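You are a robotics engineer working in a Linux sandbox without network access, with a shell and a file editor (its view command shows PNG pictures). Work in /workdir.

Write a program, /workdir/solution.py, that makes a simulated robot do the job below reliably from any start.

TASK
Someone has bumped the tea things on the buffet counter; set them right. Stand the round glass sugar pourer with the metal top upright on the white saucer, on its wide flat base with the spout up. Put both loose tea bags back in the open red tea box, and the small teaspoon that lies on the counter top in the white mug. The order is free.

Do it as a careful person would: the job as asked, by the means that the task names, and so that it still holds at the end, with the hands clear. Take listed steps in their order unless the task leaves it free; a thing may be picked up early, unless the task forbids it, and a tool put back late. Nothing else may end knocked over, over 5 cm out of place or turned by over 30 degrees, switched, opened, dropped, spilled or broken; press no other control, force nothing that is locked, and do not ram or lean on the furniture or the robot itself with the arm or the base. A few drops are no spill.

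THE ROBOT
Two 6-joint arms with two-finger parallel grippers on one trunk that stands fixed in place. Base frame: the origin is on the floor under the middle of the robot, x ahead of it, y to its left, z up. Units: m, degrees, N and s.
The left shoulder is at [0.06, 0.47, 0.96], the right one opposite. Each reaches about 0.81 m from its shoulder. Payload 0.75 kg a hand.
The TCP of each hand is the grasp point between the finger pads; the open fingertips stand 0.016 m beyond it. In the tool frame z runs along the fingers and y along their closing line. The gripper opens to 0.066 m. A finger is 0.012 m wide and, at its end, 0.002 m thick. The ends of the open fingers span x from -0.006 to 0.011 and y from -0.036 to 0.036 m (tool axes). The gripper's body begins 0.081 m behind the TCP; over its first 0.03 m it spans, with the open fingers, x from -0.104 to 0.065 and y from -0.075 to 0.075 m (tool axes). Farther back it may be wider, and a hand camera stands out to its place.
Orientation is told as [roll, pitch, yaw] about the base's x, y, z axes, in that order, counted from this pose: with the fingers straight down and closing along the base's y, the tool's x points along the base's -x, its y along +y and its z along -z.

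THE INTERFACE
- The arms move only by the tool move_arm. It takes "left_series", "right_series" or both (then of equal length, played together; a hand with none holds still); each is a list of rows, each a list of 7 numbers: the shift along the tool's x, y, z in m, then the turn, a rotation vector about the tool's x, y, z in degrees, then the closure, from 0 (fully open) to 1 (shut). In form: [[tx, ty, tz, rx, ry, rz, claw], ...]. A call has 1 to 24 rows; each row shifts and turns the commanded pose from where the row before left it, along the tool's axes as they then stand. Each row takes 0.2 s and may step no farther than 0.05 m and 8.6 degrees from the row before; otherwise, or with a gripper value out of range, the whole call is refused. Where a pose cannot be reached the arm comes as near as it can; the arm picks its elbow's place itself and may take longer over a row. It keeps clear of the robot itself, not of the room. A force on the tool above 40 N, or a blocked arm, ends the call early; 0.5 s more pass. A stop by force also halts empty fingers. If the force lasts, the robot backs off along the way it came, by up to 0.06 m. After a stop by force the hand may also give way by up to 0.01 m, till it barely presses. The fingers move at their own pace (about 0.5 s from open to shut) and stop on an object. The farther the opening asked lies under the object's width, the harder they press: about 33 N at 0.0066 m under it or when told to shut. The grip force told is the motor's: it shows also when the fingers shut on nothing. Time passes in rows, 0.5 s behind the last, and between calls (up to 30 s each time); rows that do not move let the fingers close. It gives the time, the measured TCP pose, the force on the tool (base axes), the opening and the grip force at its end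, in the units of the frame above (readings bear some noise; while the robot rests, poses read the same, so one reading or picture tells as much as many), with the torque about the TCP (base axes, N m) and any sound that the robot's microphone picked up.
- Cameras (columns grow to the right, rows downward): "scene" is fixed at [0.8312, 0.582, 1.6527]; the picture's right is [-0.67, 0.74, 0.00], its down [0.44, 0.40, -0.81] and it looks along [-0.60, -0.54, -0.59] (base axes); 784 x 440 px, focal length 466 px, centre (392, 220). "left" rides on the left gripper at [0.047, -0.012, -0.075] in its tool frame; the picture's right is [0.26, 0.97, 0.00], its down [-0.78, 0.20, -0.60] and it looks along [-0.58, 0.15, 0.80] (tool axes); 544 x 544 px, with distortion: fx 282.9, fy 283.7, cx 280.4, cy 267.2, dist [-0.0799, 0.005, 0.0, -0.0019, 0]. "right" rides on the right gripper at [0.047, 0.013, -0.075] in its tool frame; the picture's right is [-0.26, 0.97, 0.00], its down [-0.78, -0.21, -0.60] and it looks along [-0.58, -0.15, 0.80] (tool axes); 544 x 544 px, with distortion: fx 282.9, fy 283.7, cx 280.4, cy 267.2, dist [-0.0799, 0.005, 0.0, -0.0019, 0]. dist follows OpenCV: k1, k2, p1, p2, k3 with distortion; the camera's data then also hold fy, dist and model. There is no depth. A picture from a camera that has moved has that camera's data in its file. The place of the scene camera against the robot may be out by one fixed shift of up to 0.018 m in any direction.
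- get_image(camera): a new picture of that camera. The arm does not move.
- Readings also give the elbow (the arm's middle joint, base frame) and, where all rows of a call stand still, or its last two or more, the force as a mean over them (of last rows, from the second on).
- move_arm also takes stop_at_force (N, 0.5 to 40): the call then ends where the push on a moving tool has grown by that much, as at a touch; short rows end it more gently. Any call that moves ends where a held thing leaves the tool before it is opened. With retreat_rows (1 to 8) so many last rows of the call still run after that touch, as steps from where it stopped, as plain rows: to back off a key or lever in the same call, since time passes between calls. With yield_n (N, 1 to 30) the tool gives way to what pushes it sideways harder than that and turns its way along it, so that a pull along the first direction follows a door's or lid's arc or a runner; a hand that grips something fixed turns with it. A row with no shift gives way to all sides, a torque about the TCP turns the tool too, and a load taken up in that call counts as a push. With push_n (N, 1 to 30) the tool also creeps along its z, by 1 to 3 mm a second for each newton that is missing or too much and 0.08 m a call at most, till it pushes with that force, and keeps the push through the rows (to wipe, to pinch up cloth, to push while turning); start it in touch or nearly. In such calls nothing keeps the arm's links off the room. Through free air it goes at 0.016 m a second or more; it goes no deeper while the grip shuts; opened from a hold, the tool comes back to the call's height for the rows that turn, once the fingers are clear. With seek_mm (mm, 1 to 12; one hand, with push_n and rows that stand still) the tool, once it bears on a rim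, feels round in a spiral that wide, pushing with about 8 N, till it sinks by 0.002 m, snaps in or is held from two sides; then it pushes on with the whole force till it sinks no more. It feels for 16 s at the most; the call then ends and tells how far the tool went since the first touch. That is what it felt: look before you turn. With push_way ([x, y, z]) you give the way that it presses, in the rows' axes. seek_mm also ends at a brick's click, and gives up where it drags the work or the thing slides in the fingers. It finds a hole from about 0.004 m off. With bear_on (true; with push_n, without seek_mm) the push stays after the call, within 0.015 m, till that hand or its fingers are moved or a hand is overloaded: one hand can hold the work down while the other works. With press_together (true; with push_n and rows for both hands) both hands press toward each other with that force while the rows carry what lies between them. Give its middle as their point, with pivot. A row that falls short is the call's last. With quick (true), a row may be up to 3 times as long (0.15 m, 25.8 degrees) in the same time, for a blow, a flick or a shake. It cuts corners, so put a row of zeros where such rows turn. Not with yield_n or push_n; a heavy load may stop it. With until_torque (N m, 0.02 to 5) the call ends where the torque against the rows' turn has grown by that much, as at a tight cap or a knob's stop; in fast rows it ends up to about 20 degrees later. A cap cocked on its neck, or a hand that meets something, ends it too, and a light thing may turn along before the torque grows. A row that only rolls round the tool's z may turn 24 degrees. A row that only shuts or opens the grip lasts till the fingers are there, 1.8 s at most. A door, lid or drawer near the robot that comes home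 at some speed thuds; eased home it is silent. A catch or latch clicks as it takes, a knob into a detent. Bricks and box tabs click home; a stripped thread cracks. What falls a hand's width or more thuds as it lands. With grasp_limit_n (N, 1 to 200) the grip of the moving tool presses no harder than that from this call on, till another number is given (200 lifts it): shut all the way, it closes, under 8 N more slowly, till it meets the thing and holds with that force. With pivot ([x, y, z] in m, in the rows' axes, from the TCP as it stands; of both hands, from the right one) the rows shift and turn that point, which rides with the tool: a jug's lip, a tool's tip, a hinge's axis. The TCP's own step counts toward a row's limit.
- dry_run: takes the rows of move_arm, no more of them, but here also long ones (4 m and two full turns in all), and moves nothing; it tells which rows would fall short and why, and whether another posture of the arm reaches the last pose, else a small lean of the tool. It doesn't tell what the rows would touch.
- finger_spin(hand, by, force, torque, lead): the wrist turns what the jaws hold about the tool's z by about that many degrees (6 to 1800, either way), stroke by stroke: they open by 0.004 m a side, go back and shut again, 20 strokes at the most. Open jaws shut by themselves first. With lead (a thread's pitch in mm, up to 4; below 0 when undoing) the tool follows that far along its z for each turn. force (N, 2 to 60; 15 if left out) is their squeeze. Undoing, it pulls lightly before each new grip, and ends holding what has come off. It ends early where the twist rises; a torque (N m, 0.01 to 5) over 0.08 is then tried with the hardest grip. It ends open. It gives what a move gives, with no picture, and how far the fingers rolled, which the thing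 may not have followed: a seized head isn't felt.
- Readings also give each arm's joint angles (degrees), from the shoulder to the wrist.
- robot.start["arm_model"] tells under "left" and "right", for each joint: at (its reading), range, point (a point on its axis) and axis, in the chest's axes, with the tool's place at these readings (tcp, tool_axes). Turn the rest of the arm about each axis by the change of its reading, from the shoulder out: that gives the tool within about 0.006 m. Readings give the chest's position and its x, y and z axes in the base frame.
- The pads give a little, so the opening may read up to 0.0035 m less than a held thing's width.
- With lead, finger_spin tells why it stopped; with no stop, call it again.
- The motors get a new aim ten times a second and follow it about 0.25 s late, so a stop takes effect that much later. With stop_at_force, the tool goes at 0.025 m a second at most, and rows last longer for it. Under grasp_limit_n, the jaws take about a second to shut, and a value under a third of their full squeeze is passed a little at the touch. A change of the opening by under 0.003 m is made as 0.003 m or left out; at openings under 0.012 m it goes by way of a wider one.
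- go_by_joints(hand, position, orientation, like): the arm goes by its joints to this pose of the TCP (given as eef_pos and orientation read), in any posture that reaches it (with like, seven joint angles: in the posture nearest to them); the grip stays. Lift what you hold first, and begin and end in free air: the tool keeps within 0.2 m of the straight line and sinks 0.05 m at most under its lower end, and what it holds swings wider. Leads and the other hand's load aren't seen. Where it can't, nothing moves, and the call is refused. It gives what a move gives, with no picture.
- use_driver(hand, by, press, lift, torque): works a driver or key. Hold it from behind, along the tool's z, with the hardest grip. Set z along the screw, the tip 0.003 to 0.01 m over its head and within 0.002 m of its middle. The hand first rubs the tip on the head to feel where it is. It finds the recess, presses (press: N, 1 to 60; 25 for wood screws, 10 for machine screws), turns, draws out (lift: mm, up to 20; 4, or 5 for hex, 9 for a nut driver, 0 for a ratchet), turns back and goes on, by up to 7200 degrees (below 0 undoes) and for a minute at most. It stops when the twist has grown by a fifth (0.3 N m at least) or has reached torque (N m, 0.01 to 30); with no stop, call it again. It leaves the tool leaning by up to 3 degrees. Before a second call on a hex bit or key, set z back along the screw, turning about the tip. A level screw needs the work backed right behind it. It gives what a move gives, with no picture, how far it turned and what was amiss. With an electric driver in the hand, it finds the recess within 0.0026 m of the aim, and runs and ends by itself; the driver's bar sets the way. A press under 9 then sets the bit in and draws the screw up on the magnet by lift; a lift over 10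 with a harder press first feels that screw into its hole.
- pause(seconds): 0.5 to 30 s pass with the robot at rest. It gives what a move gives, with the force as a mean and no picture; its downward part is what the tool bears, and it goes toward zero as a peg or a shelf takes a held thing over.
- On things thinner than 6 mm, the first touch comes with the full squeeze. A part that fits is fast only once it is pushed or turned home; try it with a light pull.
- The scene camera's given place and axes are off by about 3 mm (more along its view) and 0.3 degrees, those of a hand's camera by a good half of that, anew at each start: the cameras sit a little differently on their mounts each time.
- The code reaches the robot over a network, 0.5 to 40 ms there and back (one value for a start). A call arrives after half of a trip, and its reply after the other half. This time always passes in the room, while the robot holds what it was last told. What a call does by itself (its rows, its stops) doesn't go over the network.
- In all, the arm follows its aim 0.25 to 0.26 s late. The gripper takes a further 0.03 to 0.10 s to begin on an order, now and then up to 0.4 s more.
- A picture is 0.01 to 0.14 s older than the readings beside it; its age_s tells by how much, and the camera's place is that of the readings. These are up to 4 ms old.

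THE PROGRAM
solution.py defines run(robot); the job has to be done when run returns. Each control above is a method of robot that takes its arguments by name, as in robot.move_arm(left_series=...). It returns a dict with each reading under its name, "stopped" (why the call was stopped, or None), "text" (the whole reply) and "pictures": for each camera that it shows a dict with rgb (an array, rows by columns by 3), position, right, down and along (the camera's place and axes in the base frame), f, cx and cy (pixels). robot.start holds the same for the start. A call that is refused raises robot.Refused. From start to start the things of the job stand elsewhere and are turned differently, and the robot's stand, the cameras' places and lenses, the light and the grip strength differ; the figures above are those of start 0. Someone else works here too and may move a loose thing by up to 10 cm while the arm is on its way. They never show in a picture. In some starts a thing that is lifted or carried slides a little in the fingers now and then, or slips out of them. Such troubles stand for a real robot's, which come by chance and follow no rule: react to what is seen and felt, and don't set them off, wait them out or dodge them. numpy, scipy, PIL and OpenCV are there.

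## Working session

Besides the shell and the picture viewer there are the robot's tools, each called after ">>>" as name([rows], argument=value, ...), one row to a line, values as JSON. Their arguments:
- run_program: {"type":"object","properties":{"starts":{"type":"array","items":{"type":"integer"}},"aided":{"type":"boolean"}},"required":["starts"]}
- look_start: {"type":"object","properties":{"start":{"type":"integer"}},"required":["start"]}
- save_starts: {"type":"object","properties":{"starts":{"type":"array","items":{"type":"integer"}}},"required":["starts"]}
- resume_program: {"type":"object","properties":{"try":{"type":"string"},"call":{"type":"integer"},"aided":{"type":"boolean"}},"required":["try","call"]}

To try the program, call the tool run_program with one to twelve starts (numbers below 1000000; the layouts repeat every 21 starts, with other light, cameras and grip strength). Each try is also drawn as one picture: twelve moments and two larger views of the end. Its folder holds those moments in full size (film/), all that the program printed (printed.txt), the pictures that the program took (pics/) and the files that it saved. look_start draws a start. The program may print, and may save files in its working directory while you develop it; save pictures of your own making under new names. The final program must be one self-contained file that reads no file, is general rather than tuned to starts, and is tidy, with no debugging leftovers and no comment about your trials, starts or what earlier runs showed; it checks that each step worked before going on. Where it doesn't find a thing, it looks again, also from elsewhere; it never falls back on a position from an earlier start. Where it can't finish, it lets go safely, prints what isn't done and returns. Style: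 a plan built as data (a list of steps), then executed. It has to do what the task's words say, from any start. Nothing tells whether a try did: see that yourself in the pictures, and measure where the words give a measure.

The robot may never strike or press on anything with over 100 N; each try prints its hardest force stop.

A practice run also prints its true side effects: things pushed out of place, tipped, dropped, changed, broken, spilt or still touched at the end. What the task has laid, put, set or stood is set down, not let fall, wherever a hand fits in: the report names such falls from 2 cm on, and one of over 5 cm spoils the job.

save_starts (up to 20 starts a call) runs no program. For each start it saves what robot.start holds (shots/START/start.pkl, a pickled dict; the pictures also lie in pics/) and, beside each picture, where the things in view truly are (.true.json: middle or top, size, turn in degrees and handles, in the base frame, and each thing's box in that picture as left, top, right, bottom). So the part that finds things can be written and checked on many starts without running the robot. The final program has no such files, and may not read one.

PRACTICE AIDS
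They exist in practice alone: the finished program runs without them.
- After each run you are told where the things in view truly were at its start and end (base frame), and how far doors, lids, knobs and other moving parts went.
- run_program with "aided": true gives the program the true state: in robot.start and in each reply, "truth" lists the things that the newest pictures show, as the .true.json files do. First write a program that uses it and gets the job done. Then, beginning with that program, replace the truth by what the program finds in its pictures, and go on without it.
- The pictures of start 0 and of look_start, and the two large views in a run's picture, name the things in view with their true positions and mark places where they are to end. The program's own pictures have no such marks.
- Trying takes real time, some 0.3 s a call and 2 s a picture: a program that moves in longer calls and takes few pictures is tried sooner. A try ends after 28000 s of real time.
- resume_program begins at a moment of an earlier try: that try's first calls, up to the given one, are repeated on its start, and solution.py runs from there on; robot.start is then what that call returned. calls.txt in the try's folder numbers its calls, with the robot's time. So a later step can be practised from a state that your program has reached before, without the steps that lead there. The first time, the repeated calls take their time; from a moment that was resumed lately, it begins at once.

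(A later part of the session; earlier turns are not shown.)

```bash
cd /workdir && cat src/57_ways.py src/55_plan.py
```

```text
# ---------------------------------------------------------------- ways to move the things

EASY = 8            # the cost below which no better plan is sought
REGRIP = 18         # the cost of laying a thing down on a free place and taking it anew
HOPELESS = 60       # the cost from which a plan is not tried


class Transfer:
    """One arm taking a thing to a target. Subclasses turn a few numbers into the hand's poses to grip and to let go."""
    spin = 0                    # the turn from the thing's length to the tool's x
    hover = 0.035               # how far before the grip the hand stops for a last look
    clearance = 0.001           # how far over the counter the fingertips close
    sink = 0.0                  # how far beyond its place the thing is lowered
    stretch = 12                # the stretching of the elbow that counts as one unit of cost
    freedom = (35, 35, 25)      # how far the loaded hand may turn for a look

    def __init__(self, arm, thing, target, regrip):
        self.arm, self.thing, self.target, self.regrip = arm, thing, target, regrip
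        self.cost = self.grip = self.release = None
        self.hold = None        # the thing's pose in the tool's axes, while it is held
        self.rest = None        # the pose in which it could be put down again

    def holding(self):
        return self.hold is not None and self.widths[0] < self.arm.opening < self.widths[1]

    def feel(self):
        if not self.holding():
            raise Trouble(f"the {self.thing.name} has slipped out")

    def load(self):
        return self.hold.apply(self.outline)

    def over_target(self):
        return self.hold is not None and np.linalg.norm(((self.arm.tool @ self.hold).p - self.target.pose.p)[:2]) < 0.06

    def grip_pose(self, height=0.0):
        tool = self.grips(*self.grip)[0]
        return tool.moved(height * way_in(tool))

    def height(self):
        """How far the hand is over its grip."""
        grip = self.grip_pose()
        return (self.arm.tool.p - grip.p) @ way_in(grip)

    def release_pose(self, height=0.0):
        return self.releases(self.hold, *self.release)[0].moved(height * UP)

    def flat_grips(self, along, tilt, cant, opening, flip):
        """Hand poses with the fingertips on the counter, on both sides of a flat thing."""
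        heading = self.thing.pose.R @ rot_z(self.spin)
        axes = heading @ rot_x(cant) @ rot_y(tilt) @ DOWNWARD @ rot_z(flip)
        tools = Pose(self.thing.pose.p + np.multiply.outer(along, heading[:, 0]) - axes @ PAD, axes)
        lowest = tools.apply(fingers(opening))[..., 2].min(-1)
        return tools.moved(np.multiply.outer(self.thing.pose.p[2] - lowest, UP))

    def lowered(self, x, y, axes, height):
        """Poses of the thing over places of the target, with its lowest point at given heights."""
        places = np.stack([x, y, 0 * x], -1)
        lowest = Pose(0 * places, axes).apply(self.outline)[..., 2].min(-1)
        return Pose(self.target.pose.apply(places) + np.multiply.outer(height - lowest, UP), axes)

    def strain(self, *tools):
        """The cost of going through some poses in turn; high where a joint would have to whirl round."""
        q = np.array([self.arm.chain.solve(poses) for poses in tools])
        return strain(self.arm, q, self.stretch).max(0) + (np.abs(np.diff(q, axis=0)).max((0, -1), initial=0) / 45) ** 2

    def travel(self, start, tools):
        return np.abs(self.arm.chain.solve(tools) - self.arm.chain.solve(start)).max(-1) / 150

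    def grip_cost(self, space, flip, numbers):
        tools, opening, cost = self.grips(*numbers, flip)
        above = tools.moved(0.04 * way_in(tools))
        gaps = np.minimum(hand_gaps(space, tools, opening), hand_gaps(space, above, opening))
        for bad in self.thing.bad_grips:
            cost = cost + 12 * np.exp(-((tools.R - bad.R) ** 2).sum((-1, -2)) / 0.4 - ((tools.p - bad.p) ** 2).sum(-1) / 0.002)
        return cost + crowding(gaps) + self.strain(tools, above)

    def release_cost(self, space, start, hold, numbers):
        tools, hold, cost = self.releases(hold, *numbers)
        gaps = hand_gaps(space, tools, self.let_go, hold.apply(self.outline) if self.inside else None)
        return cost + crowding(gaps) + self.strain(tools, tools.moved(self.entry * UP)) + self.travel(start, tools)

    def plan(self, space):
        """Find the cheapest grip, with the release that it allows."""
        count = len(self.grip_bounds)

        def total(flip, numbers):
            grips = self.grips(*numbers[:count], flip)[0]
            return (self.grip_cost(space, flip, numbers[:count])
                    + self.release_cost(space, grips, grips.inverse() @ self.thing.pose, numbers[count:]))

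        plans = []
        for flip in (0, 180):
            alone, grip = cheapest(functools.partial(self.grip_cost, space, flip), self.grip_bounds)
            plans.append((alone + self.regrip, (*grip, flip)))
            tool = self.grips(*grip, flip)[0]
            for bounds in self.release_bounds:
                cost = functools.partial(self.release_cost, space, tool, tool.inverse() @ self.thing.pose)
                release = cheapest(cost, bounds, rounds=15)[1]
                cost, both = cheapest(functools.partial(total, flip), self.grip_bounds + bounds, np.r_[grip, release])
                plans.append((cost, (*both[:count], flip)))
        self.cost, self.grip = min(plans)
        return self

    def plan_release(self, space):
        """Find the cheapest release of the thing as it is held; returns its cost."""
        cost = functools.partial(self.release_cost, space, self.arm.tool, self.hold)
        cost, self.release = min((cheapest(cost, bounds) for bounds in self.release_bounds), key=lambda plan: plan[0])
        return cost

    def free_place(self, space):
        """The hand's pose to put the thing down on the counter, with room around it and pointing at the arm."""
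        def poses(x, y, yaw):
            return Pose(self.rest.p + np.stack([x, y, 0 * x], -1), rot_z(yaw) @ self.rest.R) @ self.hold.inverse()

        def cost(numbers):
            tools = poses(*numbers)
            outline = tools.apply(self.load())
            inland = space.corner.local(outline)[..., :2].min(-1) + 0.015
            things = tools @ self.hold
            askew = np.sin(np.radians(bearing(things.R[..., 0]) - bearing(things.p - self.arm.chain.shoulder))) ** 2
            return (crowding((np.minimum(space.gaps(outline), inland) - 0.015) / 2)
                    + crowding(hand_gaps(space, tools, self.let_go)) + self.strain(tools, tools.moved(0.03 * UP))
                    + 8 * askew * bool(self.thing.shape.symmetry) + ((numbers.T / [0.07, 0.07, 70]) ** 2).sum(1))

        return poses(*cheapest(cost, [(-0.15, 0.15), (-0.15, 0.15), (-90, 90)])[1])

    def close(self, height):
        """Shut the fingers on the thing; where they catch on something, a little higher."""
        for lift in (0.0015, 0.003, 0.0045, None):
            self.arm.shut(self.force)
            if self.arm.opening < self.widths[1] or lift is None:
                break
            note('  stalled',self.arm.opening)  #dbg
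            self.arm.go_through(self.grip_pose(height + lift), speed=0.1)
        self.hold = self.arm.tool.inverse() @ self.thing.pose

    def lift(self, space):
        """Draw the thing out from under whatever overhangs it, and raise it."""
        start, way = self.arm.tool, way_in(self.arm.tool)
        shifts = np.concatenate([ring(length, 0, 12) for length in (0, 0.01, 0.02, 0.035, 0.05)])
        ends, halfway = (Pose(start.p + share * shifts, np.tile(start.R, (len(shifts), 1, 1))) for share in (1, 0.5))
        cost = (crowding(hand_gaps(space, ends, self.arm.opening, self.load()) + 0.003)
                + crowding(hand_gaps(space, halfway, self.arm.opening))
                + self.strain(ends.moved(0.04 * way)) + np.linalg.norm(shifts, axis=1) / 0.008)
        clear = ends.pick(cost.argmin()).moved(0.002 * way)
        if cost.argmin()>12: note('  escape',clear.p-start.p,cost.min(),cost[0])  #dbg
        self.rest = Pose(self.thing.pose.p * [1, 1, 0] + UP * (COUNTER + 0.003), self.thing.pose.R)
        self.arm.go_through(clear, clear.moved(0.04 * way), speed=0.3)

    def prepare(self):
        """Get ready for the last way down."""


class BagToBox(Transfer):
    """The soft bag is pinched across its width and lowered into the box."""
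    widths, force, let_go, entry, inside = (0.001, 0.012), 15, 0.05, 0.065, True
    outline = np.concatenate([elements(rectangle(0.028, 0.012, z), 0.008)[0] for z in (0.001, 0.013)])
    grip_bounds = [(-0.016, 0.016), (-45, 45), (-4, 4), (0.05, FULL_OPENING)]
    release_bounds = [[(-0.03, 0.03), (-0.012, 0.012), (0.0, 0.042), yaw, tilt, (-45, 45)]
                      for yaw in ((-140, -40), (40, 140)) for tilt in ((-85, -40), (40, 85))]

    def grips(self, along, tilt, cant, opening, flip):
        cost = (along / 0.025) ** 2 + (tilt / 50) ** 2 + (cant / 4) ** 2 + (FULL_OPENING - opening) / 0.01
        return self.flat_grips(along, tilt, cant, opening, flip), opening, cost

    def releases(self, hold, x, y, drop, yaw, tilt, cant):
        axes = self.target.pose.R @ rot_z(yaw) @ rot_x(cant) @ rot_y(tilt) @ rot_z(-self.spin)
        bags = self.lowered(x, y, axes, BOX_FLOOR + drop)
        return bags @ hold.inverse(), hold, (bags.p[..., 2] - COUNTER - 0.055) / 0.005


class BagToBoxByItsEnds(BagToBox):
    let_go, spin = 0.062, 90
    outline = np.concatenate([elements(rectangle(0.018, 0.022, z), 0.008)[0] for z in (0.001, 0.016)])
    grip_bounds = [(-0.002, 0.002), (-45, 45), (-4, 4), (FULL_OPENING, FULL_OPENING)]

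    def grips(self, *numbers):
        tools, opening, cost = super().grips(*numbers)
        return tools, opening, cost + 8


class SpoonToMug(Transfer):
    """The spoon is taken by its handle and stood in the mug, bowl first."""
    widths, force, let_go, entry, inside = (0.002, 0.014), 30, 0.02, 0.1, True
    clearance = 0.0005
    outline = np.r_[spoon_bowl(1, 0.008, 10), elements(SPOON_BACK, 0.008)[0]]
    grip_bounds = [(-0.045, 0.015), (-50, 50), (-14, 14), (0.016, 0.03)]
    release_bounds = [[(-0.025, 0.025), (-0.025, 0.025), (0.004, 0.016), (yaw - 80, yaw + 80), (-25, 25), (-25, 25)]
                      for yaw in (-120, 0, 120)]

    def grips(self, along, tilt, cant, opening, flip):
        cost = ((along + 0.025) / 0.02) ** 2 + (tilt / 50) ** 2 + (cant / 8) ** 2 + (0.03 - opening) / 0.01
        return self.flat_grips(along, tilt, cant, opening, flip), opening, cost

    def releases(self, hold, x, y, drop, yaw, tilt, cant):
        spoons = self.lowered(x, y, rot_z(yaw) @ rot_x(cant) @ rot_y(90 + tilt), MUG_FLOOR + drop)
        return spoons @ hold.inverse(), hold, drop / 0.005

    def close(self, height):
        """Canted fingers leave the counter as they close, so the hand follows them down before the last bit."""
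        wide = self.grip
        self.grip = (*wide[:3], 0.01, wide[4])
        self.arm.set_opening(0.013, still=2)
        self.arm.go_through(self.grip_pose(height), speed=0.1)
        super().close(height)
        self.grip = wide


class PourerToSaucer(Transfer):
    """The pourer is held lightly by its neck, so that it swings upright under its own weight, and carried firmly."""
    widths, force, let_go, entry, inside = (0.047, 0.061), 6, FULL_OPENING, 0.035, False
    hover, clearance, sink, stretch, freedom = 0.045, 0.0, 0.001, 7, (25, 3, 3)
    outline = np.concatenate([ring(radius, z, 12) for radius, z in ((0.034, -POURER_END), (0.032, -0.035), (0.03, 0))])
    grip_bounds = [(0.043, 0.056), (-60, 60), (-48, 48), (0.003, 0.013), (-90, 90)]
    swing_bounds = [(0.008, 0.05), (-0.1, 0.1), (-0.1, 0.1), (-60, 60), (-80, 80)]
    tilts = np.arange(-60, 61, 5)

    def grips(self, along, tilt, cant, depth, yaw, flip):
        pourer = self.thing.pose
        heading = rot_z(yaw) if pourer.R[2, 2] > 0.7 else rot_z(bearing(pourer.R[:, 2])) @ rot_x(cant)
        neck = Pose(pourer.apply(np.multiply.outer(along, UP)), heading @ rot_y(tilt) @ DOWNWARD @ rot_z(flip))
        tools = neck @ LEVEL.moved(np.multiply.outer(depth, UP) - PAD)
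        palm = pourer.local(tools.apply(PALM))
        beside = np.hypot(palm[..., 0], palm[..., 1]) - np.interp(palm[..., 2], (-POURER_END, 0.05), (0.034, 0.026))
        gaps = np.concatenate([np.maximum(beside, np.abs(palm[..., 2]) - POURER_END) - 0.002,
                               tools.apply(fingers(FULL_OPENING))[..., 2] - COUNTER + 0.008], -1)
        return tools, FULL_OPENING, (crowding(gaps) + (tilt / 50) ** 2 + (cant / 20) ** 2
                                     + ((along - 0.047) / 0.008) ** 2 + ((0.013 - depth) / 0.006) ** 2)

    @staticmethod
    def pivot(hold):
        """Where the fingers cross the pourer's axis: how far along it, and the point in the tool's axes."""
        along = ((PAD - hold.p) * hold.R[..., 2]).sum(-1)
        return along, hold.p + hold.R[..., 2] * along[..., None]

    def hanging(self, hold, base, yaw, tilt):
        """Poses of the hand, and of the pourer in it, when that hangs with its base at a place."""
        pourer = UPRIGHT_POURER.rest.moved(base)
        along, pivot = self.pivot(hold)
        neck = Pose(pourer.p + np.multiply.outer(along, UP), rot_z(yaw) @ rot_y(tilt) @ DOWNWARD)
        tools = neck @ LEVEL.moved(-pivot)
        return tools, tools.inverse() @ pourer

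    def releases(self, hold, yaw, tilt):
        return *self.hanging(hold, self.target.pose.p + UP * SAUCER_WELL, yaw, tilt), (tilt / 60) ** 2

    def swing(self, start, out, x, y, tilt, turned):
        """The hand's poses as it backs out along the fingers, then levels, turns and rises; and the hold after that."""
        yaw, cant = bearing(start.R[..., 1]) - 90, np.degrees(np.arcsin(start.R[..., 2, 1]))
        leaning = rot_x(-cant) @ rot_z(-yaw) @ start.R @ DOWNWARD
        lean = np.degrees(np.arctan2(leaning[..., 0, 2], leaning[..., 0, 0]))
        base = np.stack([self.thing.pose.p[0] + x, self.thing.pose.p[1] + y, COUNTER + 0.038 + 0 * x], -1)
        end, hold = self.hanging(start.inverse() @ self.thing.pose, base, yaw + turned, tilt)
        first = start.p + out[..., None] * way_in(start)
        return [Pose(first + (end.p - first) * share,
                     rot_z(yaw + turned * share) @ rot_x(cant * max(0, 1 - 1.5 * share))
                     @ rot_y(lean + (tilt - lean) * share) @ DOWNWARD) for share in np.linspace(0, 1, 5)], hold

    def trailing(self, start, tools):
        """Points on the pourer's axis while its base slides over the counter toward the place under its neck."""
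        along, pivot = self.pivot(start.inverse() @ self.thing.pose)
        neck, length = (tools @ LEVEL.moved(pivot)).p, along + POURER_END
        rise = np.clip((neck[..., 2] - COUNTER) / np.hypot(length, 0.034), 0, 1)
        slope = np.where(rise < 1, np.arcsin(rise) - np.arctan2(0.034, length), np.pi / 2)[..., None]
        side = np.sign(np.cross(start.R[..., 1], UP) @ self.thing.pose.R[:, 2])[..., None]
        axis = side * unit(np.cross(tools.R[..., 1], UP)) * np.cos(slope) + way_in(tools) * np.sin(slope)
        return neck[:, None] - axis[:, None] * np.array([[0.03], [0.06], [0.09]])

    def ending(self, space, start):
        """For each tilt of the hand, the cost of setting the pourer on the saucer with it."""
        yaws, tilts = np.meshgrid(np.arange(-180, 180, 10), self.tilts)
        costs = self.release_cost(space, start, start.inverse() @ self.thing.pose, (yaws.ravel(), tilts.ravel()))
        return np.minimum(costs.reshape(yaws.shape).min(1), self.regrip)

    def swing_cost(self, space, start, ending, numbers):
        way, hold = self.swing(start, *numbers)
        rubbing = [np.maximum(0.035 - space.gaps(self.trailing(start, tools)).min(-1), 0) / 0.004 for tools in way[1:]]
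        return (sum(crowding(hand_gaps(space, tools, FULL_OPENING - 0.01)) for tools in way) / 2
                + np.square(rubbing).sum(0) + crowding(space.gaps((way[-1] @ hold).apply(self.outline)))
                + self.strain(*way) + np.interp(numbers[3], self.tilts, ending)
                + ((numbers.T / [0.05, 0.05, 0.05, 200, 60]) ** 2).sum(1))

    def plan(self, space):
        """Find the cheapest grip, with the swing that it allows."""
        count = len(self.grip_bounds)

        def total(flip, ending, numbers):
            return (self.grip_cost(space, flip, numbers[:count])
                    + self.swing_cost(space, self.grips(*numbers[:count], flip)[0], ending, numbers[count:]))

        plans = []
        for flip in (0, 180):
            grip = cheapest(functools.partial(self.grip_cost, space, flip), self.grip_bounds)[1]
            tool = self.grips(*grip, flip)[0]
            ending = self.ending(space, tool)
            swing = cheapest(functools.partial(self.swing_cost, space, tool, ending), self.swing_bounds, rounds=20)[1]
            cost, both = cheapest(functools.partial(total, flip, ending), self.grip_bounds + self.swing_bounds,
                                  np.r_[grip, swing], rounds=60)
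            plans.append((cost, (*both[:count], flip)))
        self.cost, self.grip = min(plans)
        return self

    def lift(self, space):
        start = self.arm.tool
        cost = functools.partial(self.swing_cost, space, start, self.ending(space, start))
        value, numbers = cheapest(cost, self.swing_bounds)
        way, self.hold = self.swing(start, *numbers)
        note('  swing',value,numbers,'elbow',[int(self.arm.chain.solve(t)[2]) for t in [start]+way])  #dbg
        self.thing.shape = UPRIGHT_POURER
        self.rest = UPRIGHT_POURER.rest.moved((way[-1] @ self.hold).p * [1, 1, 0] + UP * COUNTER)
        self.release_bounds = [[(yaw - 80, yaw + 80), (numbers[3] - 3, numbers[3] + 3)] for yaw in (-120, 0, 120)]
        self.arm.go_through(*way, speed=0.25)
        self.arm.send([], still=5)
        self.arm.shut(20)

    def prepare(self):
        self.arm.shut(self.force)
# ---------------------------------------------------------------- planning

def block(low, high, spacing=0.009):
    """Points on the faces of a box, but for the one at its lowest z."""
    axes = [np.linspace(a, b, 1 + math.ceil((b - a) / spacing)) for a, b in zip(low, high)]
    points = np.stack(np.meshgrid(*axes), -1).reshape(-1, 3)
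    return points[(points == low)[:, :2].any(1) | (points == high).any(1)]


PALM = np.concatenate([block((-0.026, -0.076, -0.1), (0.026, 0.076, -0.074)),            # rail
                       block((0.04, -0.027, -0.099), (0.067, 0.027, -0.07), 0.01),       # camera
                       block((-0.127, -0.026, -0.155), (-0.055, 0.026, -0.098), 0.015),  # bracket
                       *(ring(0.04, z, 12) for z in (-0.125, -0.155, -0.185, -0.215, -0.24))])
FINGER_SKIN = np.concatenate([FINGER_PARTS[0][:4] + (FINGER_PARTS[0][4:] - FINGER_PARTS[0][:4]) * share
                              for share in np.linspace(0, 1.125, 10)])
FINGER_SKIN = np.r_[FINGER_SKIN, np.linspace(FINGER_SKIN[9::4], FINGER_SKIN[11::4], 5)[1:-1].reshape(-1, 3)]
PAD = np.array([0.002, 0.0, FINGERTIP])


def fingers(opening):
    """Points on both fingers, for one opening or an array of them."""
    finger = FINGER_SKIN + np.multiply.outer(opening, [0, 0.5, 0])[..., None, :]
    return np.concatenate([finger, finger * [1, -1, 1]], -2)


def hand_gaps(space, tools, opening, load=None):
    """How far the points of the hand, and of a load given in its axes, are from touching anything."""
    palm = tools.apply(PALM)
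    gaps = [np.minimum(space.gaps(palm), palm[..., 2] - COUNTER) - 0.004, space.gaps(tools.apply(fingers(opening)))]
    return np.concatenate(gaps + ([] if load is None else [space.gaps(tools.apply(load))]), -1)


def crowding(gaps):
    """A cost that is about 15 at a touch and fades within 15 mm."""
    nearness = np.exp(-np.maximum(gaps, -0.005) / 0.005)
    return 12 * nearness.max(-1) + 0.5 * np.maximum(nearness - 0.5, 0).sum(-1)


def strain(arm, q, stretch=7):
    """A cost for joints near their limits and for a stretched elbow; 40 or more beyond the limits."""
    beyond = arm.beyond_limits(q)
    return (np.where(beyond > 0, 40 + 3 * beyond, (np.maximum(beyond + 10, 0) / 5) ** 2)
            + (np.clip(STRETCHED - q[..., 2], 0, 32) / stretch) ** 2 + (np.clip(30 - q[..., 4], 0, 20) / 20) ** 2)


def cheapest(cost, bounds, start=None, rounds=45):
    """The least value of a cost function of arrays within bounds, and where it is."""
    result = optimize.differential_evolution(cost, bounds, x0=start, maxiter=rounds, popsize=12, tol=0.003, seed=0,
                                             recombination=0.85, polish=False, vectorized=True, updating="deferred")
    return result.fun, result.x


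def way_in(tools):
    """The upward direction that lies square to the fingers' closing line."""
    across = tools.R[..., 1]
    return unit(UP - across * across[..., 2:])


def route(arm, space, goal, load=None):
    """Paths of joints to a goal: the shoulder lifts the hand as far as it takes to pass over everything."""
    best = None
    for first, last in itertools.product((0, 3, 7, 13, 22, 34), repeat=2):
        stops = [arm.joints, arm.joints - [0, first, 0, 0, 0, 0], goal - [0, last, 0, 0, 0, 0], goal]
        gaps = hand_gaps(space, arm.chain.pose(np.linspace(stops[1], stops[2], 25)), arm.opening, load)
        cost = crowding(gaps - 0.014).max() + (first + last) / 15
        if best is None or cost < best[0]:
            best = cost, gaps.min(), stops
    _, gap, stops = best
    if gap<.012: note('  route gap',gap,'lift',(stops[0]-stops[1])[1],(stops[3]-stops[2])[1])  #dbg
    if gap < 0:
        raise Trouble(f"the {arm.side} arm has no clear way")
    return [np.linspace(a, b, 13)[1:] for a, b in zip(stops, stops[1:]) if a is not b and np.any(a != b)]


def viewpoint(arm, space, points, near, load=None, freedom=(35, 35, 25), slope=90):
    """Joints for a clear look at some points, down a slope, with the hand near a pose and turning within freedom."""
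    eye = arm.eye(load)

    def poses(x, y, z, yaw, tilt, cant):
        return Pose(near.p + np.stack([x, y, z], -1), rot_z(yaw) @ near.R @ rot_y(tilt) @ rot_x(cant))

    def cost(numbers):
        tools = poses(*numbers)
        rays = (tools @ arm.mount).p[:, None] - points
        hidden = np.any([space.gaps(points + unit(rays) * reach) < 0 for reach in (0.02, 0.04, 0.07, 0.1)], 0)
        seen = eye.sees(eye.project(tools.local(points))) & ~hidden
        ray = rays.mean(1)
        return (12 * (1 - seen.mean(1)) + (np.linalg.norm(ray, axis=1) / 0.16) ** 2
                + 6 * (1 - np.cos(np.arcsin(unit(ray)[:, 2]) - np.radians(slope)))
                + ((numbers.T / [0.1, 0.1, 0.2, *np.maximum(freedom, 40)]) ** 2).sum(1) + strain(arm, arm.chain.solve(tools))
                + crowding(hand_gaps(space, tools, arm.opening, load) - 0.012)
                + (0 if load is None else 5 * space.risk(tools.apply(load).mean(1))))

    bounds = [(-0.13, 0.13), (-0.13, 0.13), (0, 0.16)] + [(-angle, angle) for angle in freedom]
    value, numbers = cheapest(cost, bounds, rounds=30)
    if value>7: note('  viewpoint',value,numbers)  #dbg
    if value > 40:
        raise Trouble(f"the {arm.side} arm has no place to look from")
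    return arm.chain.solve(poses(*numbers))
```

```bash
cd /workdir && cat src/30_arm.py src/58_world.py src/50_room.py
```

```text
# ---------------------------------------------------------------- arms

FULL_OPENING = 0.066
FINGERTIP = 0.016
STRETCHED = 56      # the elbow's angle below which the joints' friction reads as a large force
# One finger as two convex parts, in tool axes, with y counted outward from its tip's inner face.
FINGER_PARTS = (
    np.array([[x, y, z] for z, xs, ys in ((FINGERTIP, (-0.0045, 0.01), (0.0, 0.003)),
                                          (-0.055, (-0.027, 0.023), (0.007, 0.031))) for x in xs for y in ys]),
    np.array([[0.018 + 0.011 * math.cos(a), y, -0.052 + 0.011 * math.sin(a)]
              for a in np.radians(np.arange(0, 360, 45)) for y in (0.004, 0.025)]
             + [[x, y, -0.08] for x in (-0.027, 0.022) for y in (0.004, 0.025)]),
)


def finger_points(opening, count):
    """Point sets that fill the convex parts of both fingers."""
    for part, sign in itertools.product(FINGER_PARTS, (-1, 1)):
        corners = (part + [0, opening / 2, 0]) * [1, sign, 1]
        first, second = np.triu_indices(len(corners), 1)
        shares = np.linspace(0, 1, count)[:, None, None]
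        yield (corners[first] * (1 - shares) + corners[second] * shares).reshape(-1, 3)


class Trouble(Exception):
    """Something did not go as planned."""


class Arm:
    """One arm. Poses and joints given to it are true ones: it allows for the joints' offsets, sag and friction."""

    def __init__(self, robot, side):
        self.robot, self.side = robot, side
        start = robot.start
        model = start["arm_model"][side]
        self.chain = Chain(np.add(start["chest position"], model["point"][1]))
        self.signs = np.array([1, 1, 1, 1, 1, 1] if model["axis"][0][2] > 0 else [-1, 1, 1, -1, 1, -1])
        self.offsets = np.zeros(6)
        self.trim = np.zeros(6)
        self.claw = 0.0
        self.read(start)
        self.aim = self.reading.copy()
        self.home = self.reading.copy()
        self.lens = View(start["pictures"][side])
        self.mount = self.chain.pose(self.reading).inverse() @ self.lens.pose

    def read(self, reply):
        side = self.side
        self.reply = reply
        axes = Rotation.from_euler("xyz", reply[side + "_orientation"], degrees=True).as_matrix() @ DOWNWARD
        coarse = np.delete(reply[side + "_joint angles"], 2) * self.signs
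        fine = self.chain.solve(Pose(np.array(reply[side + "_eef_pos"]), axes))
        self.reading = fine if np.abs(fine - coarse).max() < 0.6 else coarse
        self.opening = reply[side + "_gripper_width"]
        self.force = np.array(reply[side + "_contact_force"])  #dbg

    @property
    def joints(self):
        return self.reading + self.offsets

    @property
    def tool(self):
        return self.chain.pose(self.joints)

    def beyond_limits(self, q):
        return np.maximum(JOINT_LOW - q + self.offsets, q - self.offsets - JOINT_HIGH).max(-1)

    def leaning(self, place, lean, roll):
        """Pose at a place with the fingers leaning away from the shoulder and rolled about their length."""
        place = np.asarray(place, float)
        return Pose(place, rot_z(bearing(place - self.chain.shoulder)) @ rot_y(-lean) @ DOWNWARD @ rot_z(roll))

    def line(self, goal, start=None):
        """Joints along the straight way to a pose."""
        start = start or self.tool
        distance, angle = start.gap(goal)
        parts = max(1, math.ceil(distance / 0.012), math.ceil(angle / 4))
        path = np.array([self.chain.solve(start.toward(goal, k / parts)) for k in range(parts + 1)])
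        if self.beyond_limits(path[1:]).max() > 4 or np.abs(np.diff(path, axis=0)).max() > 30:
            raise Trouble(f"the {self.side} arm cannot go straight there")
        return path[1:]

    def dead_band(self, q):
        """Middle and half width of the range in which each joint comes to rest about its command."""
        tool, _, points = self.chain.links(q)
        reach = (np.array([points[2], points[3], tool.p]) - self.chain.shoulder) @ rot_z(q[0])[:, 0]
        load = reach @ [7.52, 9.94, 3.14]
        return (np.array([0, 0.14 + 0.15 * load, 0.5, 0, 0, 0]),
                np.array([0.14, 0.45 + 0.09 * load, 0.42, 0.11, 0.2, 0.18]))

    def commands(self, path):
        """Motor commands that make the soft joints follow a path of true joints."""
        held, command = self.joints, self.aim
        for q in path:
            middle, width = self.dead_band(q)
            moving = np.abs(q - held) > 0.07
            command = np.where(moving, q - self.offsets - middle + width * np.sign(q - held) + self.trim, command)
            command[2] = max(command[2], JOINT_LOW[2] - 3)
            held = np.where(moving, q, held)
            yield command

    def timed(self, start, path, speed):
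        """The path resampled to one point a row, starting and ending gently; speed is the share of the limit."""
        path = np.array([start, *path])
        poses = [self.chain.pose(q) for q in path]
        gaps = np.array([a.gap(b) for a, b in zip(poses, poses[1:])])
        length = np.r_[0, np.cumsum(np.max(np.c_[gaps / [0.036, 7.0], np.abs(np.diff(path, axis=0)) / 10], 1) + 1e-6)]
        rows = math.ceil(length[-1] / speed * 1.2)
        time = np.arange(1, rows + 1) / rows
        done = length[-1] * (time - 0.6 * np.sin(2 * np.pi * time) / (2 * np.pi) * min(1, 4 / rows))
        return np.array([np.interp(done, length, joint) for joint in path.T]).T

    def send(self, commands, still=0, **options):
        """Play commands; raises Trouble if the robot stops early."""
        rows, aims, last = [], [], self.aim
        for command in commands:
            distance, angle = self.chain.pose(last).gap(self.chain.pose(command))
            parts = max(1, math.ceil(distance / 0.044), math.ceil(angle / 7.8))
            aims += [last + (command - last) * k / parts for k in range(1, parts + 1)]
            last = command
        aims += [last] * still
        for before, after in zip([self.aim] + aims, aims):
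            step = self.chain.pose(before).inverse() @ self.chain.pose(after)
            rows.append([*step.p.tolist(), *np.degrees(turn_of(step.R)).tolist(), self.claw])
        for first in range(0, len(rows), 24):
            try:
                reply = self.robot.move_arm(**{self.side + "_series": rows[first:first + 24]}, **options)
            except self.robot.Refused as refusal:
                raise Trouble(f"the {self.side} arm refused a move: {refusal}") from refusal
            self.read(reply)
            if reply["stopped"]:
                self.aim = self.reading.copy()
                raise Trouble(f"the {self.side} arm stopped: {reply['stopped']}")
            self.aim = aims[min(first + 24, len(aims)) - 1]

    def follow(self, *paths, speed=1.0, still=0):
        """Go along paths of joints. With a stretched elbow mere friction can stop the arm; it then goes on."""
        starts = [self.joints] + [path[-1] for path in paths]
        rows = np.concatenate([self.timed(start, path, speed) for start, path in zip(starts, paths)])
        for may_go_on in (True, True, False):
            try:
                return self.send(list(self.commands(rows)), still)
            except Trouble:
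                if not (may_go_on and self.reading[2] < STRETCHED and "force" in self.reply["stopped"]):
                    raise
                rows = rows[np.abs(rows - self.joints).max(1).argmin():]

    def go_through(self, *poses, speed):
        """Go along straight lines from pose to pose, and come to rest."""
        path = np.concatenate([self.line(goal, start) for start, goal in zip((self.tool,) + poses, poses)])
        self.follow(path, speed=speed, still=2)

    def rise(self, height, way=UP):
        """Raise the hand: along a straight line, or by the shoulder where it cannot go straight."""
        try:
            path = self.line(self.tool.moved(height * way))
        except Trouble:
            reach = np.linalg.norm(self.tool.p - self.chain.shoulder)
            path = np.linspace(self.joints, self.joints - [0, math.degrees(height / reach), 0, 0, 0, 0], 9)[1:]
        self.follow(path, speed=0.3)

    def synchronise(self):
        """Give the motors a command that is known exactly, at the present place."""
        aim = self.reading - self.dead_band(self.reading)[0]
        pose = self.chain.pose(aim)
        angles = Rotation.from_matrix(pose.R @ DOWNWARD).as_euler("xyz", degrees=True)
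        with contextlib.suppress(self.robot.Refused):
            self.read(self.robot.go_by_joints(hand=self.side, position=pose.p.tolist(), orientation=angles.tolist(),
                                              like=self.reply[self.side + "_joint angles"]))
        self.aim = aim

    def settle(self, goal, tolerance=0.0015, tries=4):
        """Correct small errors in free air; returns the distance that is left."""
        q = self.chain.solve(goal)
        for _ in range(tries):
            distance, angle = self.tool.gap(goal)
            if distance < tolerance and angle < 1.0:
                break
            self.follow([q], speed=0.15, still=1)
            self.trim = np.clip(self.trim + 0.6 * (q - self.joints), -1.2, 1.2)
        return self.tool.gap(goal)[0]

    def set_opening(self, opening, still=0, **options):
        """Order the fingers to an opening; without rows of their own they go there during the next move."""
        self.claw = float(np.clip(1 - opening / FULL_OPENING, 0, 1))
        self.opening = opening
        self.send([], still, **options)

    def shut(self, force):
        """Close the fingers till they come to rest."""
        for _ in range(4):
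            before = self.opening
            with contextlib.suppress(Trouble):
                self.set_opening(0, still=2, grasp_limit_n=force)
            if before - self.opening < 0.001:
                break

    def eye(self, load=None):
        """The hand camera in the tool's axes, with the fingers and a load masked."""
        eye = copy.copy(self.lens)
        eye.pose = self.mount
        eye.free = ~eye.covered([*finger_points(self.opening, 6), *([] if load is None else [load])], 12)
        return eye

    def look(self, load=None):
        view = View(self.robot.get_image(camera=self.side)["pictures"][self.side])
        joints = self.chain.solve(view.pose @ self.mount.inverse())
        view.joints = joints if np.abs(joints - self.reading).max() < 2 else self.reading
        view.side, view.mount, view.free = self.side, self.mount, self.eye(load).free
        return view
# ---------------------------------------------------------------- knowing where things are

THINGS = (("saucer", SAUCER), ("mug", MUG), ("tea box", BOX), ("sugar pourer", POURER, UPRIGHT_POURER),
          ("first tea bag", BAG), ("second tea bag", BAG), ("teaspoon", SPOON))
WORKSPACE = (0.2, -0.5), (0.78, 0.5)


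class World:
    """The things of the job, the counter and what else stands on it."""

    def __init__(self):
        self.things = {name: Thing(name, *shapes) for name, *shapes in THINGS}
        self.corner = None
        self.clutter = np.zeros(GROUND.shape[:2])
        self.fixtures = self.clutter    # the clutter as it was when no thing was missing

    def placed(self, *without):
        return [thing for thing in self.things.values() if thing.pose is not None and thing not in without]

    def heights(self, base, *without):
        return np.max([base] + [thing.heights() for thing in self.placed(*without)], 0)

    def space(self, *without):
        return Space(self.heights(self.clutter, *without), self.clutter, self.corner)

    def fits(self, shape, find, others, views):
        """Whether a thing can be where it seems to be: in sight, on the counter, and not where something else is."""
        trial = Thing("", shape, pose=find.pose)
        heights = others if find.score > 1.6 * shape.enough else np.maximum(others, self.fixtures)
        covered = heights[trial.heights() > 0] > COUNTER
        seen = np.any([view.sees(view.project(trial.outline())) for view in views], 0)
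        on_counter = self.corner is None or self.corner.local(trial.pose.p)[:2].min() > 0
        return covered.mean() < 0.4 and seen.mean() > 0.75 and on_counter

    def sightings(self, thing, shape, views, low, high, least=1.0):
        """Good fits of a thing in a shape: on the counter within a rectangle, or on the saucer."""
        saucer = self.things["saucer"]
        places = [((low, high, 10 if shape is SPOON else 6, COUNTER), [thing])]
        if saucer.pose is not None and shape.edges not in (saucer_edges, mug_edges, box_edges):
            middle = saucer.pose.p[:2]
            places.append(((middle - 0.06, middle + 0.06, 2, COUNTER + SAUCER_WELL), [thing, saucer]))
        for place, without in places:
            others = self.heights(0 * self.clutter, *without)
            for find in search(shape, views, *place):
                if find.score > least * shape.enough and self.fits(shape, find, others, views):
                    yield find
        if thing.pose is not None and shape is thing.shape:
            again = nearby(shape, thing.pose, views)
            if again.score > shape.enough * (0.75 if again.pose.gap(thing.pose)[0] < 0.005 else 1):
                yield again._replace(score=1.3 * again.score)

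    def find(self, thing, views, reach=None, least=1.0):
        """Look for a thing in some views, within reach of its last place or anywhere; tells whether it is there."""
        low, high = WORKSPACE if reach is None else (thing.pose.p[:2] - reach, thing.pose.p[:2] + reach)
        best = 0, None, None
        for shape in thing.shapes if reach is None else [thing.shape]:
            for find in self.sightings(thing, shape, views, low, high, least) if best[0] < 1.2 else ():
                doubts = sum(np.linalg.norm(find.pose.p - place) < 0.015 for place in thing.doubts)
                best = max(best, (find.score / shape.enough * 0.7 ** doubts, shape, find.pose), key=lambda fit: fit[0])
        merit, shape, pose = best
        note('  find',thing.name,round(merit,2),'' if not merit else (pose.p.round(3),int(bearing(pose.R[:,2 if shape is POURER else 0]))),'' if not merit or thing.pose is None else np.array(pose.gap(thing.pose)))  #dbg
        if merit:
            stayed = reach is not None and pose.gap(thing.pose)[1] < 1
            thing.shape, thing.pose = shape, with_ear(pose, views) if shape is MUG and not stayed else pose
        return merit > 0

    def update(self, views):
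        """Find the things and the free space anew, and see what is done. Things in the box or mug needn't show."""
        spoon, mug, pourer = (self.things[name] for name in ("teaspoon", "mug", "sugar pourer"))
        for thing in sorted(self.things.values(), key=lambda thing: thing.done and thing.shape is BAG):
            if thing is not spoon and not self.find(thing, views, least=1.0 if thing.done else 0.72):
                thing.pose = None
            if thing.shape is BAG and thing.pose is not None:
                thing.done = False
        if not self.placed():
            raise Trouble("none of the things is to be seen")
        pourer.done = self.pourer_stands()
        spoon.done = spoon.done or bool(spoon.faults) and mug.pose is not None and self.spoon_is_in(spoon, mug, views)
        self.corner = counter_corner(views, self.placed())
        self.clutter = clutter_heights(views, self.placed(), self.corner)
        if all(thing.done or thing.pose is not None for thing in self.things.values() if thing is not spoon):
            self.fixtures = self.clutter
        if not spoon.done and not self.find(spoon, views, least=0.85):
            spoon.pose = None

    def bag_is_in(self, bag, box, views):
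        """A bag sinks out of sight in the box: it counts as inside if the box stands and no bag has come to lie by it."""
        bag.pose = None
        if not self.find(box, views, 0.03):
            return False
        return not any(self.sightings(bag, BAG, views, box.pose.p[:2] - 0.13, box.pose.p[:2] + 0.13))

    def spoon_is_in(self, spoon, mug, views):
        """Whether a view from close above the mug shows the spoon's handle in it."""
        self.find(mug, views, 0.03)
        rim = mug.pose.apply(ring(0.04, MUG_HEIGHT))
        for view in views:
            ray = view.pose.p - rim.mean(0)
            if view.sees(view.project(rim)).mean() > 0.7 and np.linalg.norm(ray) < 0.3 and unit(ray)[2] > 0.5:
                find = spoon_in(nearby(MUG, mug.pose, [view]).pose, view)
                note('  spoon in mug',find.score)  #dbg
                if find.score > 0.33:
                    spoon.pose = find.pose
                    return True
        return False

    def pourer_is_on(self, pourer, saucer, views):
        pourer.shape, pourer.pose = UPRIGHT_POURER, UPRIGHT_POURER.rest.moved(saucer.pose.p + UP * SAUCER_WELL)
        self.find(saucer, views, 0.03)
        return self.find(pourer, views, 0.05) and self.pourer_stands()

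    def pourer_stands(self):
        """Whether the pourer was last seen upright in the middle of the saucer."""
        pourer, saucer = self.things["sugar pourer"], self.things["saucer"]
        return (pourer.shape is UPRIGHT_POURER and pourer.pose is not None and saucer.pose is not None
                and np.linalg.norm((pourer.pose.p - saucer.pose.p)[:2]) < 0.015)
# ---------------------------------------------------------------- free space

CELL = 0.003
AREA_LOW, AREA_HIGH = np.array([0.12, -0.57]), np.array([0.81, 0.57])
CLUTTER_TOP = 1.03
SHELF_FRONT, SHELF_BOTTOM = 0.42, 1.18      # behind the counter's edge; above the floor
GROUND = np.stack(np.meshgrid(*map(np.arange, AREA_LOW, AREA_HIGH, [CELL] * 2), [COUNTER], indexing="ij"), -1)[:, :, 0]


class Thing:
    def __init__(self, name, *shapes, pose=None):
        self.name, self.shapes, self.shape, self.pose = name, shapes, shapes[0], pose
        self.done = False       # whether it is where it belongs
        self.faults = []        # what went wrong with it
        self.doubts = []        # places at which it seemed to be but wasn't found
        self.bad_grips = []     # poses from which the hand could not take it

    def parts(self):
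        return [self.pose.apply(part) for part in self.shape.parts]

    def outline(self, count=24):
        """Points on its edges as they are seen from above."""
        edges = self.shape.edges(self.pose.local(self.pose.p + UP))
        points = np.concatenate([elements(edge.line, 0.004)[0] for edge in edges])
        return self.pose.apply(points[::max(1, len(points) // count)])

    def heights(self):
        """The thing's top over each cell of the ground; zero beside it."""
        points = np.concatenate(self.parts())
        cells = np.clip(np.round((points[:, :2] - AREA_LOW) / CELL).astype(int), 0, np.array(GROUND.shape[:2]) - 1)
        heights = np.zeros(GROUND.shape[:2])
        np.maximum.at(heights, tuple(cells.T), points[:, 2])
        return heights


def counter_corner(views, things):
    """Frame at the counter's near right corner, x into it and y along its front, from the edges in the views."""
    field = 0
    for view in views:
        pixels = view.project(GROUND)
        field = field + steps(sample(view.tone(BRIGHT), pixels), view.sees(pixels), 1.2)[..., ::-1]

    def strongest(direction, cells):
        """Strength and offset of the clearest line across a direction that has the things on its bright side."""
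        offsets = GROUND @ direction
        cells = cells & (offsets < min(thing.pose.p @ direction for thing in things) + 0.01)
        sums = np.bincount(np.round((offsets[cells] + 2) / CELL).astype(int), field[cells] @ direction[:2], 1)
        sums = ndimage.gaussian_filter1d(sums, 1)
        return sums.max(), sums.argmax() * CELL - 2

    (_, front), yaw = max((strongest(rot_z(yaw)[:, 0], GROUND[..., 0] > 0.2), yaw) for yaw in np.arange(-30, 30, 0.5))
    axes = rot_z(yaw)
    _, end = strongest(axes[:, 1], GROUND @ axes[:, 0] > front)
    return Pose(axes @ [front, end, COUNTER], axes)


def counter_masks(views, between):
    """For each view, where it shows the colour of the bare counter, as learnt at some points on it."""
    colours, samples = {}, {}
    for view in views:
        tones = [view.tone(weights) for weights in ((1, 0, -1), (-0.5, 1, -0.5), BRIGHT)]
        colours[view] = cv2.GaussianBlur(np.dstack(tones), (0, 0), 1.2)
        pixels = view.project(between)
        samples[view] = sample(colours[view], pixels)[view.sees(pixels)]
    for view in views:
        usual = np.concatenate([samples[other][::30] for other in views if other.side == view.side])
        usual = np.median(np.r_[samples[view], usual], 0)
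        warmth, green, light = np.moveaxis(colours[view] - usual, -1, 0)
        scale = max(usual[0], 0.25)
        yield (abs(warmth / scale - 0.3) < 0.65) & (abs(green / scale + 0.08) < 0.2) & (abs(light + 0.25) < 0.85)


def away(cells):
    """How far each cell of the ground is from some cells."""
    return ndimage.distance_transform_edt(~cells) * CELL


def clutter_heights(views, things, corner):
    """The top of all other things over each cell: the space through which hardly a view shows the counter."""
    inside = corner.local(GROUND)[..., :2].min(-1) > 0.004
    apart = away(np.any([ndimage.binary_fill_holes(thing.heights() > 0) for thing in things], 0))
    top = corner.apply(np.mgrid[0.004:1:0.02, 0.004:1.6:0.02, :1].reshape(3, -1).T)
    labels = []
    for view, bare in zip(views, counter_masks(views, GROUND[inside & (apart > 0.01) & (apart < 0.05)])):
        flat, tall = (view.covered([part for thing in things if (thing.shape.level > 0.03) == high
                                    for part in thing.parts()], 3) for high in (False, True))
        known = view.free & ~tall & view.covered([top], 0)
        labels.append(np.dstack([known, known & (bare | flat)]).astype(np.float32))
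    levels = np.arange(0.002, CLUTTER_TOP - COUNTER, 0.006)
    votes = np.array([sum(sample(label, view.project(GROUND + UP * z)) for view, label in zip(views, labels))
                      for z in levels])
    solid, sure = (votes[..., 1] < 0.25 * votes[..., 0]) & inside & (apart > 0.008), votes[..., 0] > 3.5
    standing = ndimage.binary_opening(solid[0], iterations=3)
    solid &= away(standing) < np.where(sure, 0.15, 0.1)
    lumps = ndimage.label(solid)[0]
    solid &= np.isin(lumps, lumps[0][standing])
    heights = COUNTER + (solid * (levels[:, None, None] + 0.003)).max(0)
    # Thin handles show only in part, so they count as higher and wider than they look.
    tall = heights > COUNTER + 0.04
    handles = (solid & sure)[levels > 0.04].any(0) & (away(away(~tall) > 0.028) > 0.04) & (away(standing) > 0.05)
    return np.where(tall & (away(standing) > 0.025) | (away(handles) < 0.018) & (apart > 0.008), CLUTTER_TOP, heights)


class Space:
    """Distances to what stands on the counter, taken as solid from its top down, and to the shelf above."""

    def __init__(self, heights, clutter, corner):
        self.corner = corner
        self.bare = away((clutter > COUNTER + 0.02) | (corner.local(GROUND)[..., :2].min(-1) < 0))
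        over = np.float32(COUNTER + CELL * np.arange(64))[:, None, None] - np.float32(heights * (heights > COUNTER))
        flat = np.array([cv2.distanceTransform(np.uint8(level > 0), cv2.DIST_L2, cv2.DIST_MASK_PRECISE)
                         for level in over]).clip(0, 100) ** 2
        squares = flat.copy()
        for k in range(1, 24):
            squares[k:] = np.minimum(squares[k:], flat[:-k] + k * k)
        self.distances = np.moveaxis(np.minimum(np.sqrt(squares) * CELL, np.maximum(over, -0.004)), 0, -1).copy()

    def gaps(self, points):
        cells = (points - np.r_[AREA_LOW, COUNTER]) / CELL
        gaps = ndimage.map_coordinates(self.distances, np.moveaxis(cells, -1, 0), order=1, mode="nearest")
        depth = (points - self.corner.p) @ self.corner.R[:, 0]
        return np.minimum(gaps, np.maximum(SHELF_FRONT - depth, SHELF_BOTTOM - points[..., 2]))

    def risk(self, points):
        """From 0 to 1, how bad it is to lose a thing at some points: over the food or beyond the counter's edge."""
        cells = (points[..., :2] - AREA_LOW) / CELL
        return np.exp(-ndimage.map_coordinates(self.bare, np.moveaxis(cells, -1, 0), order=1, mode="nearest") / 0.03)
```

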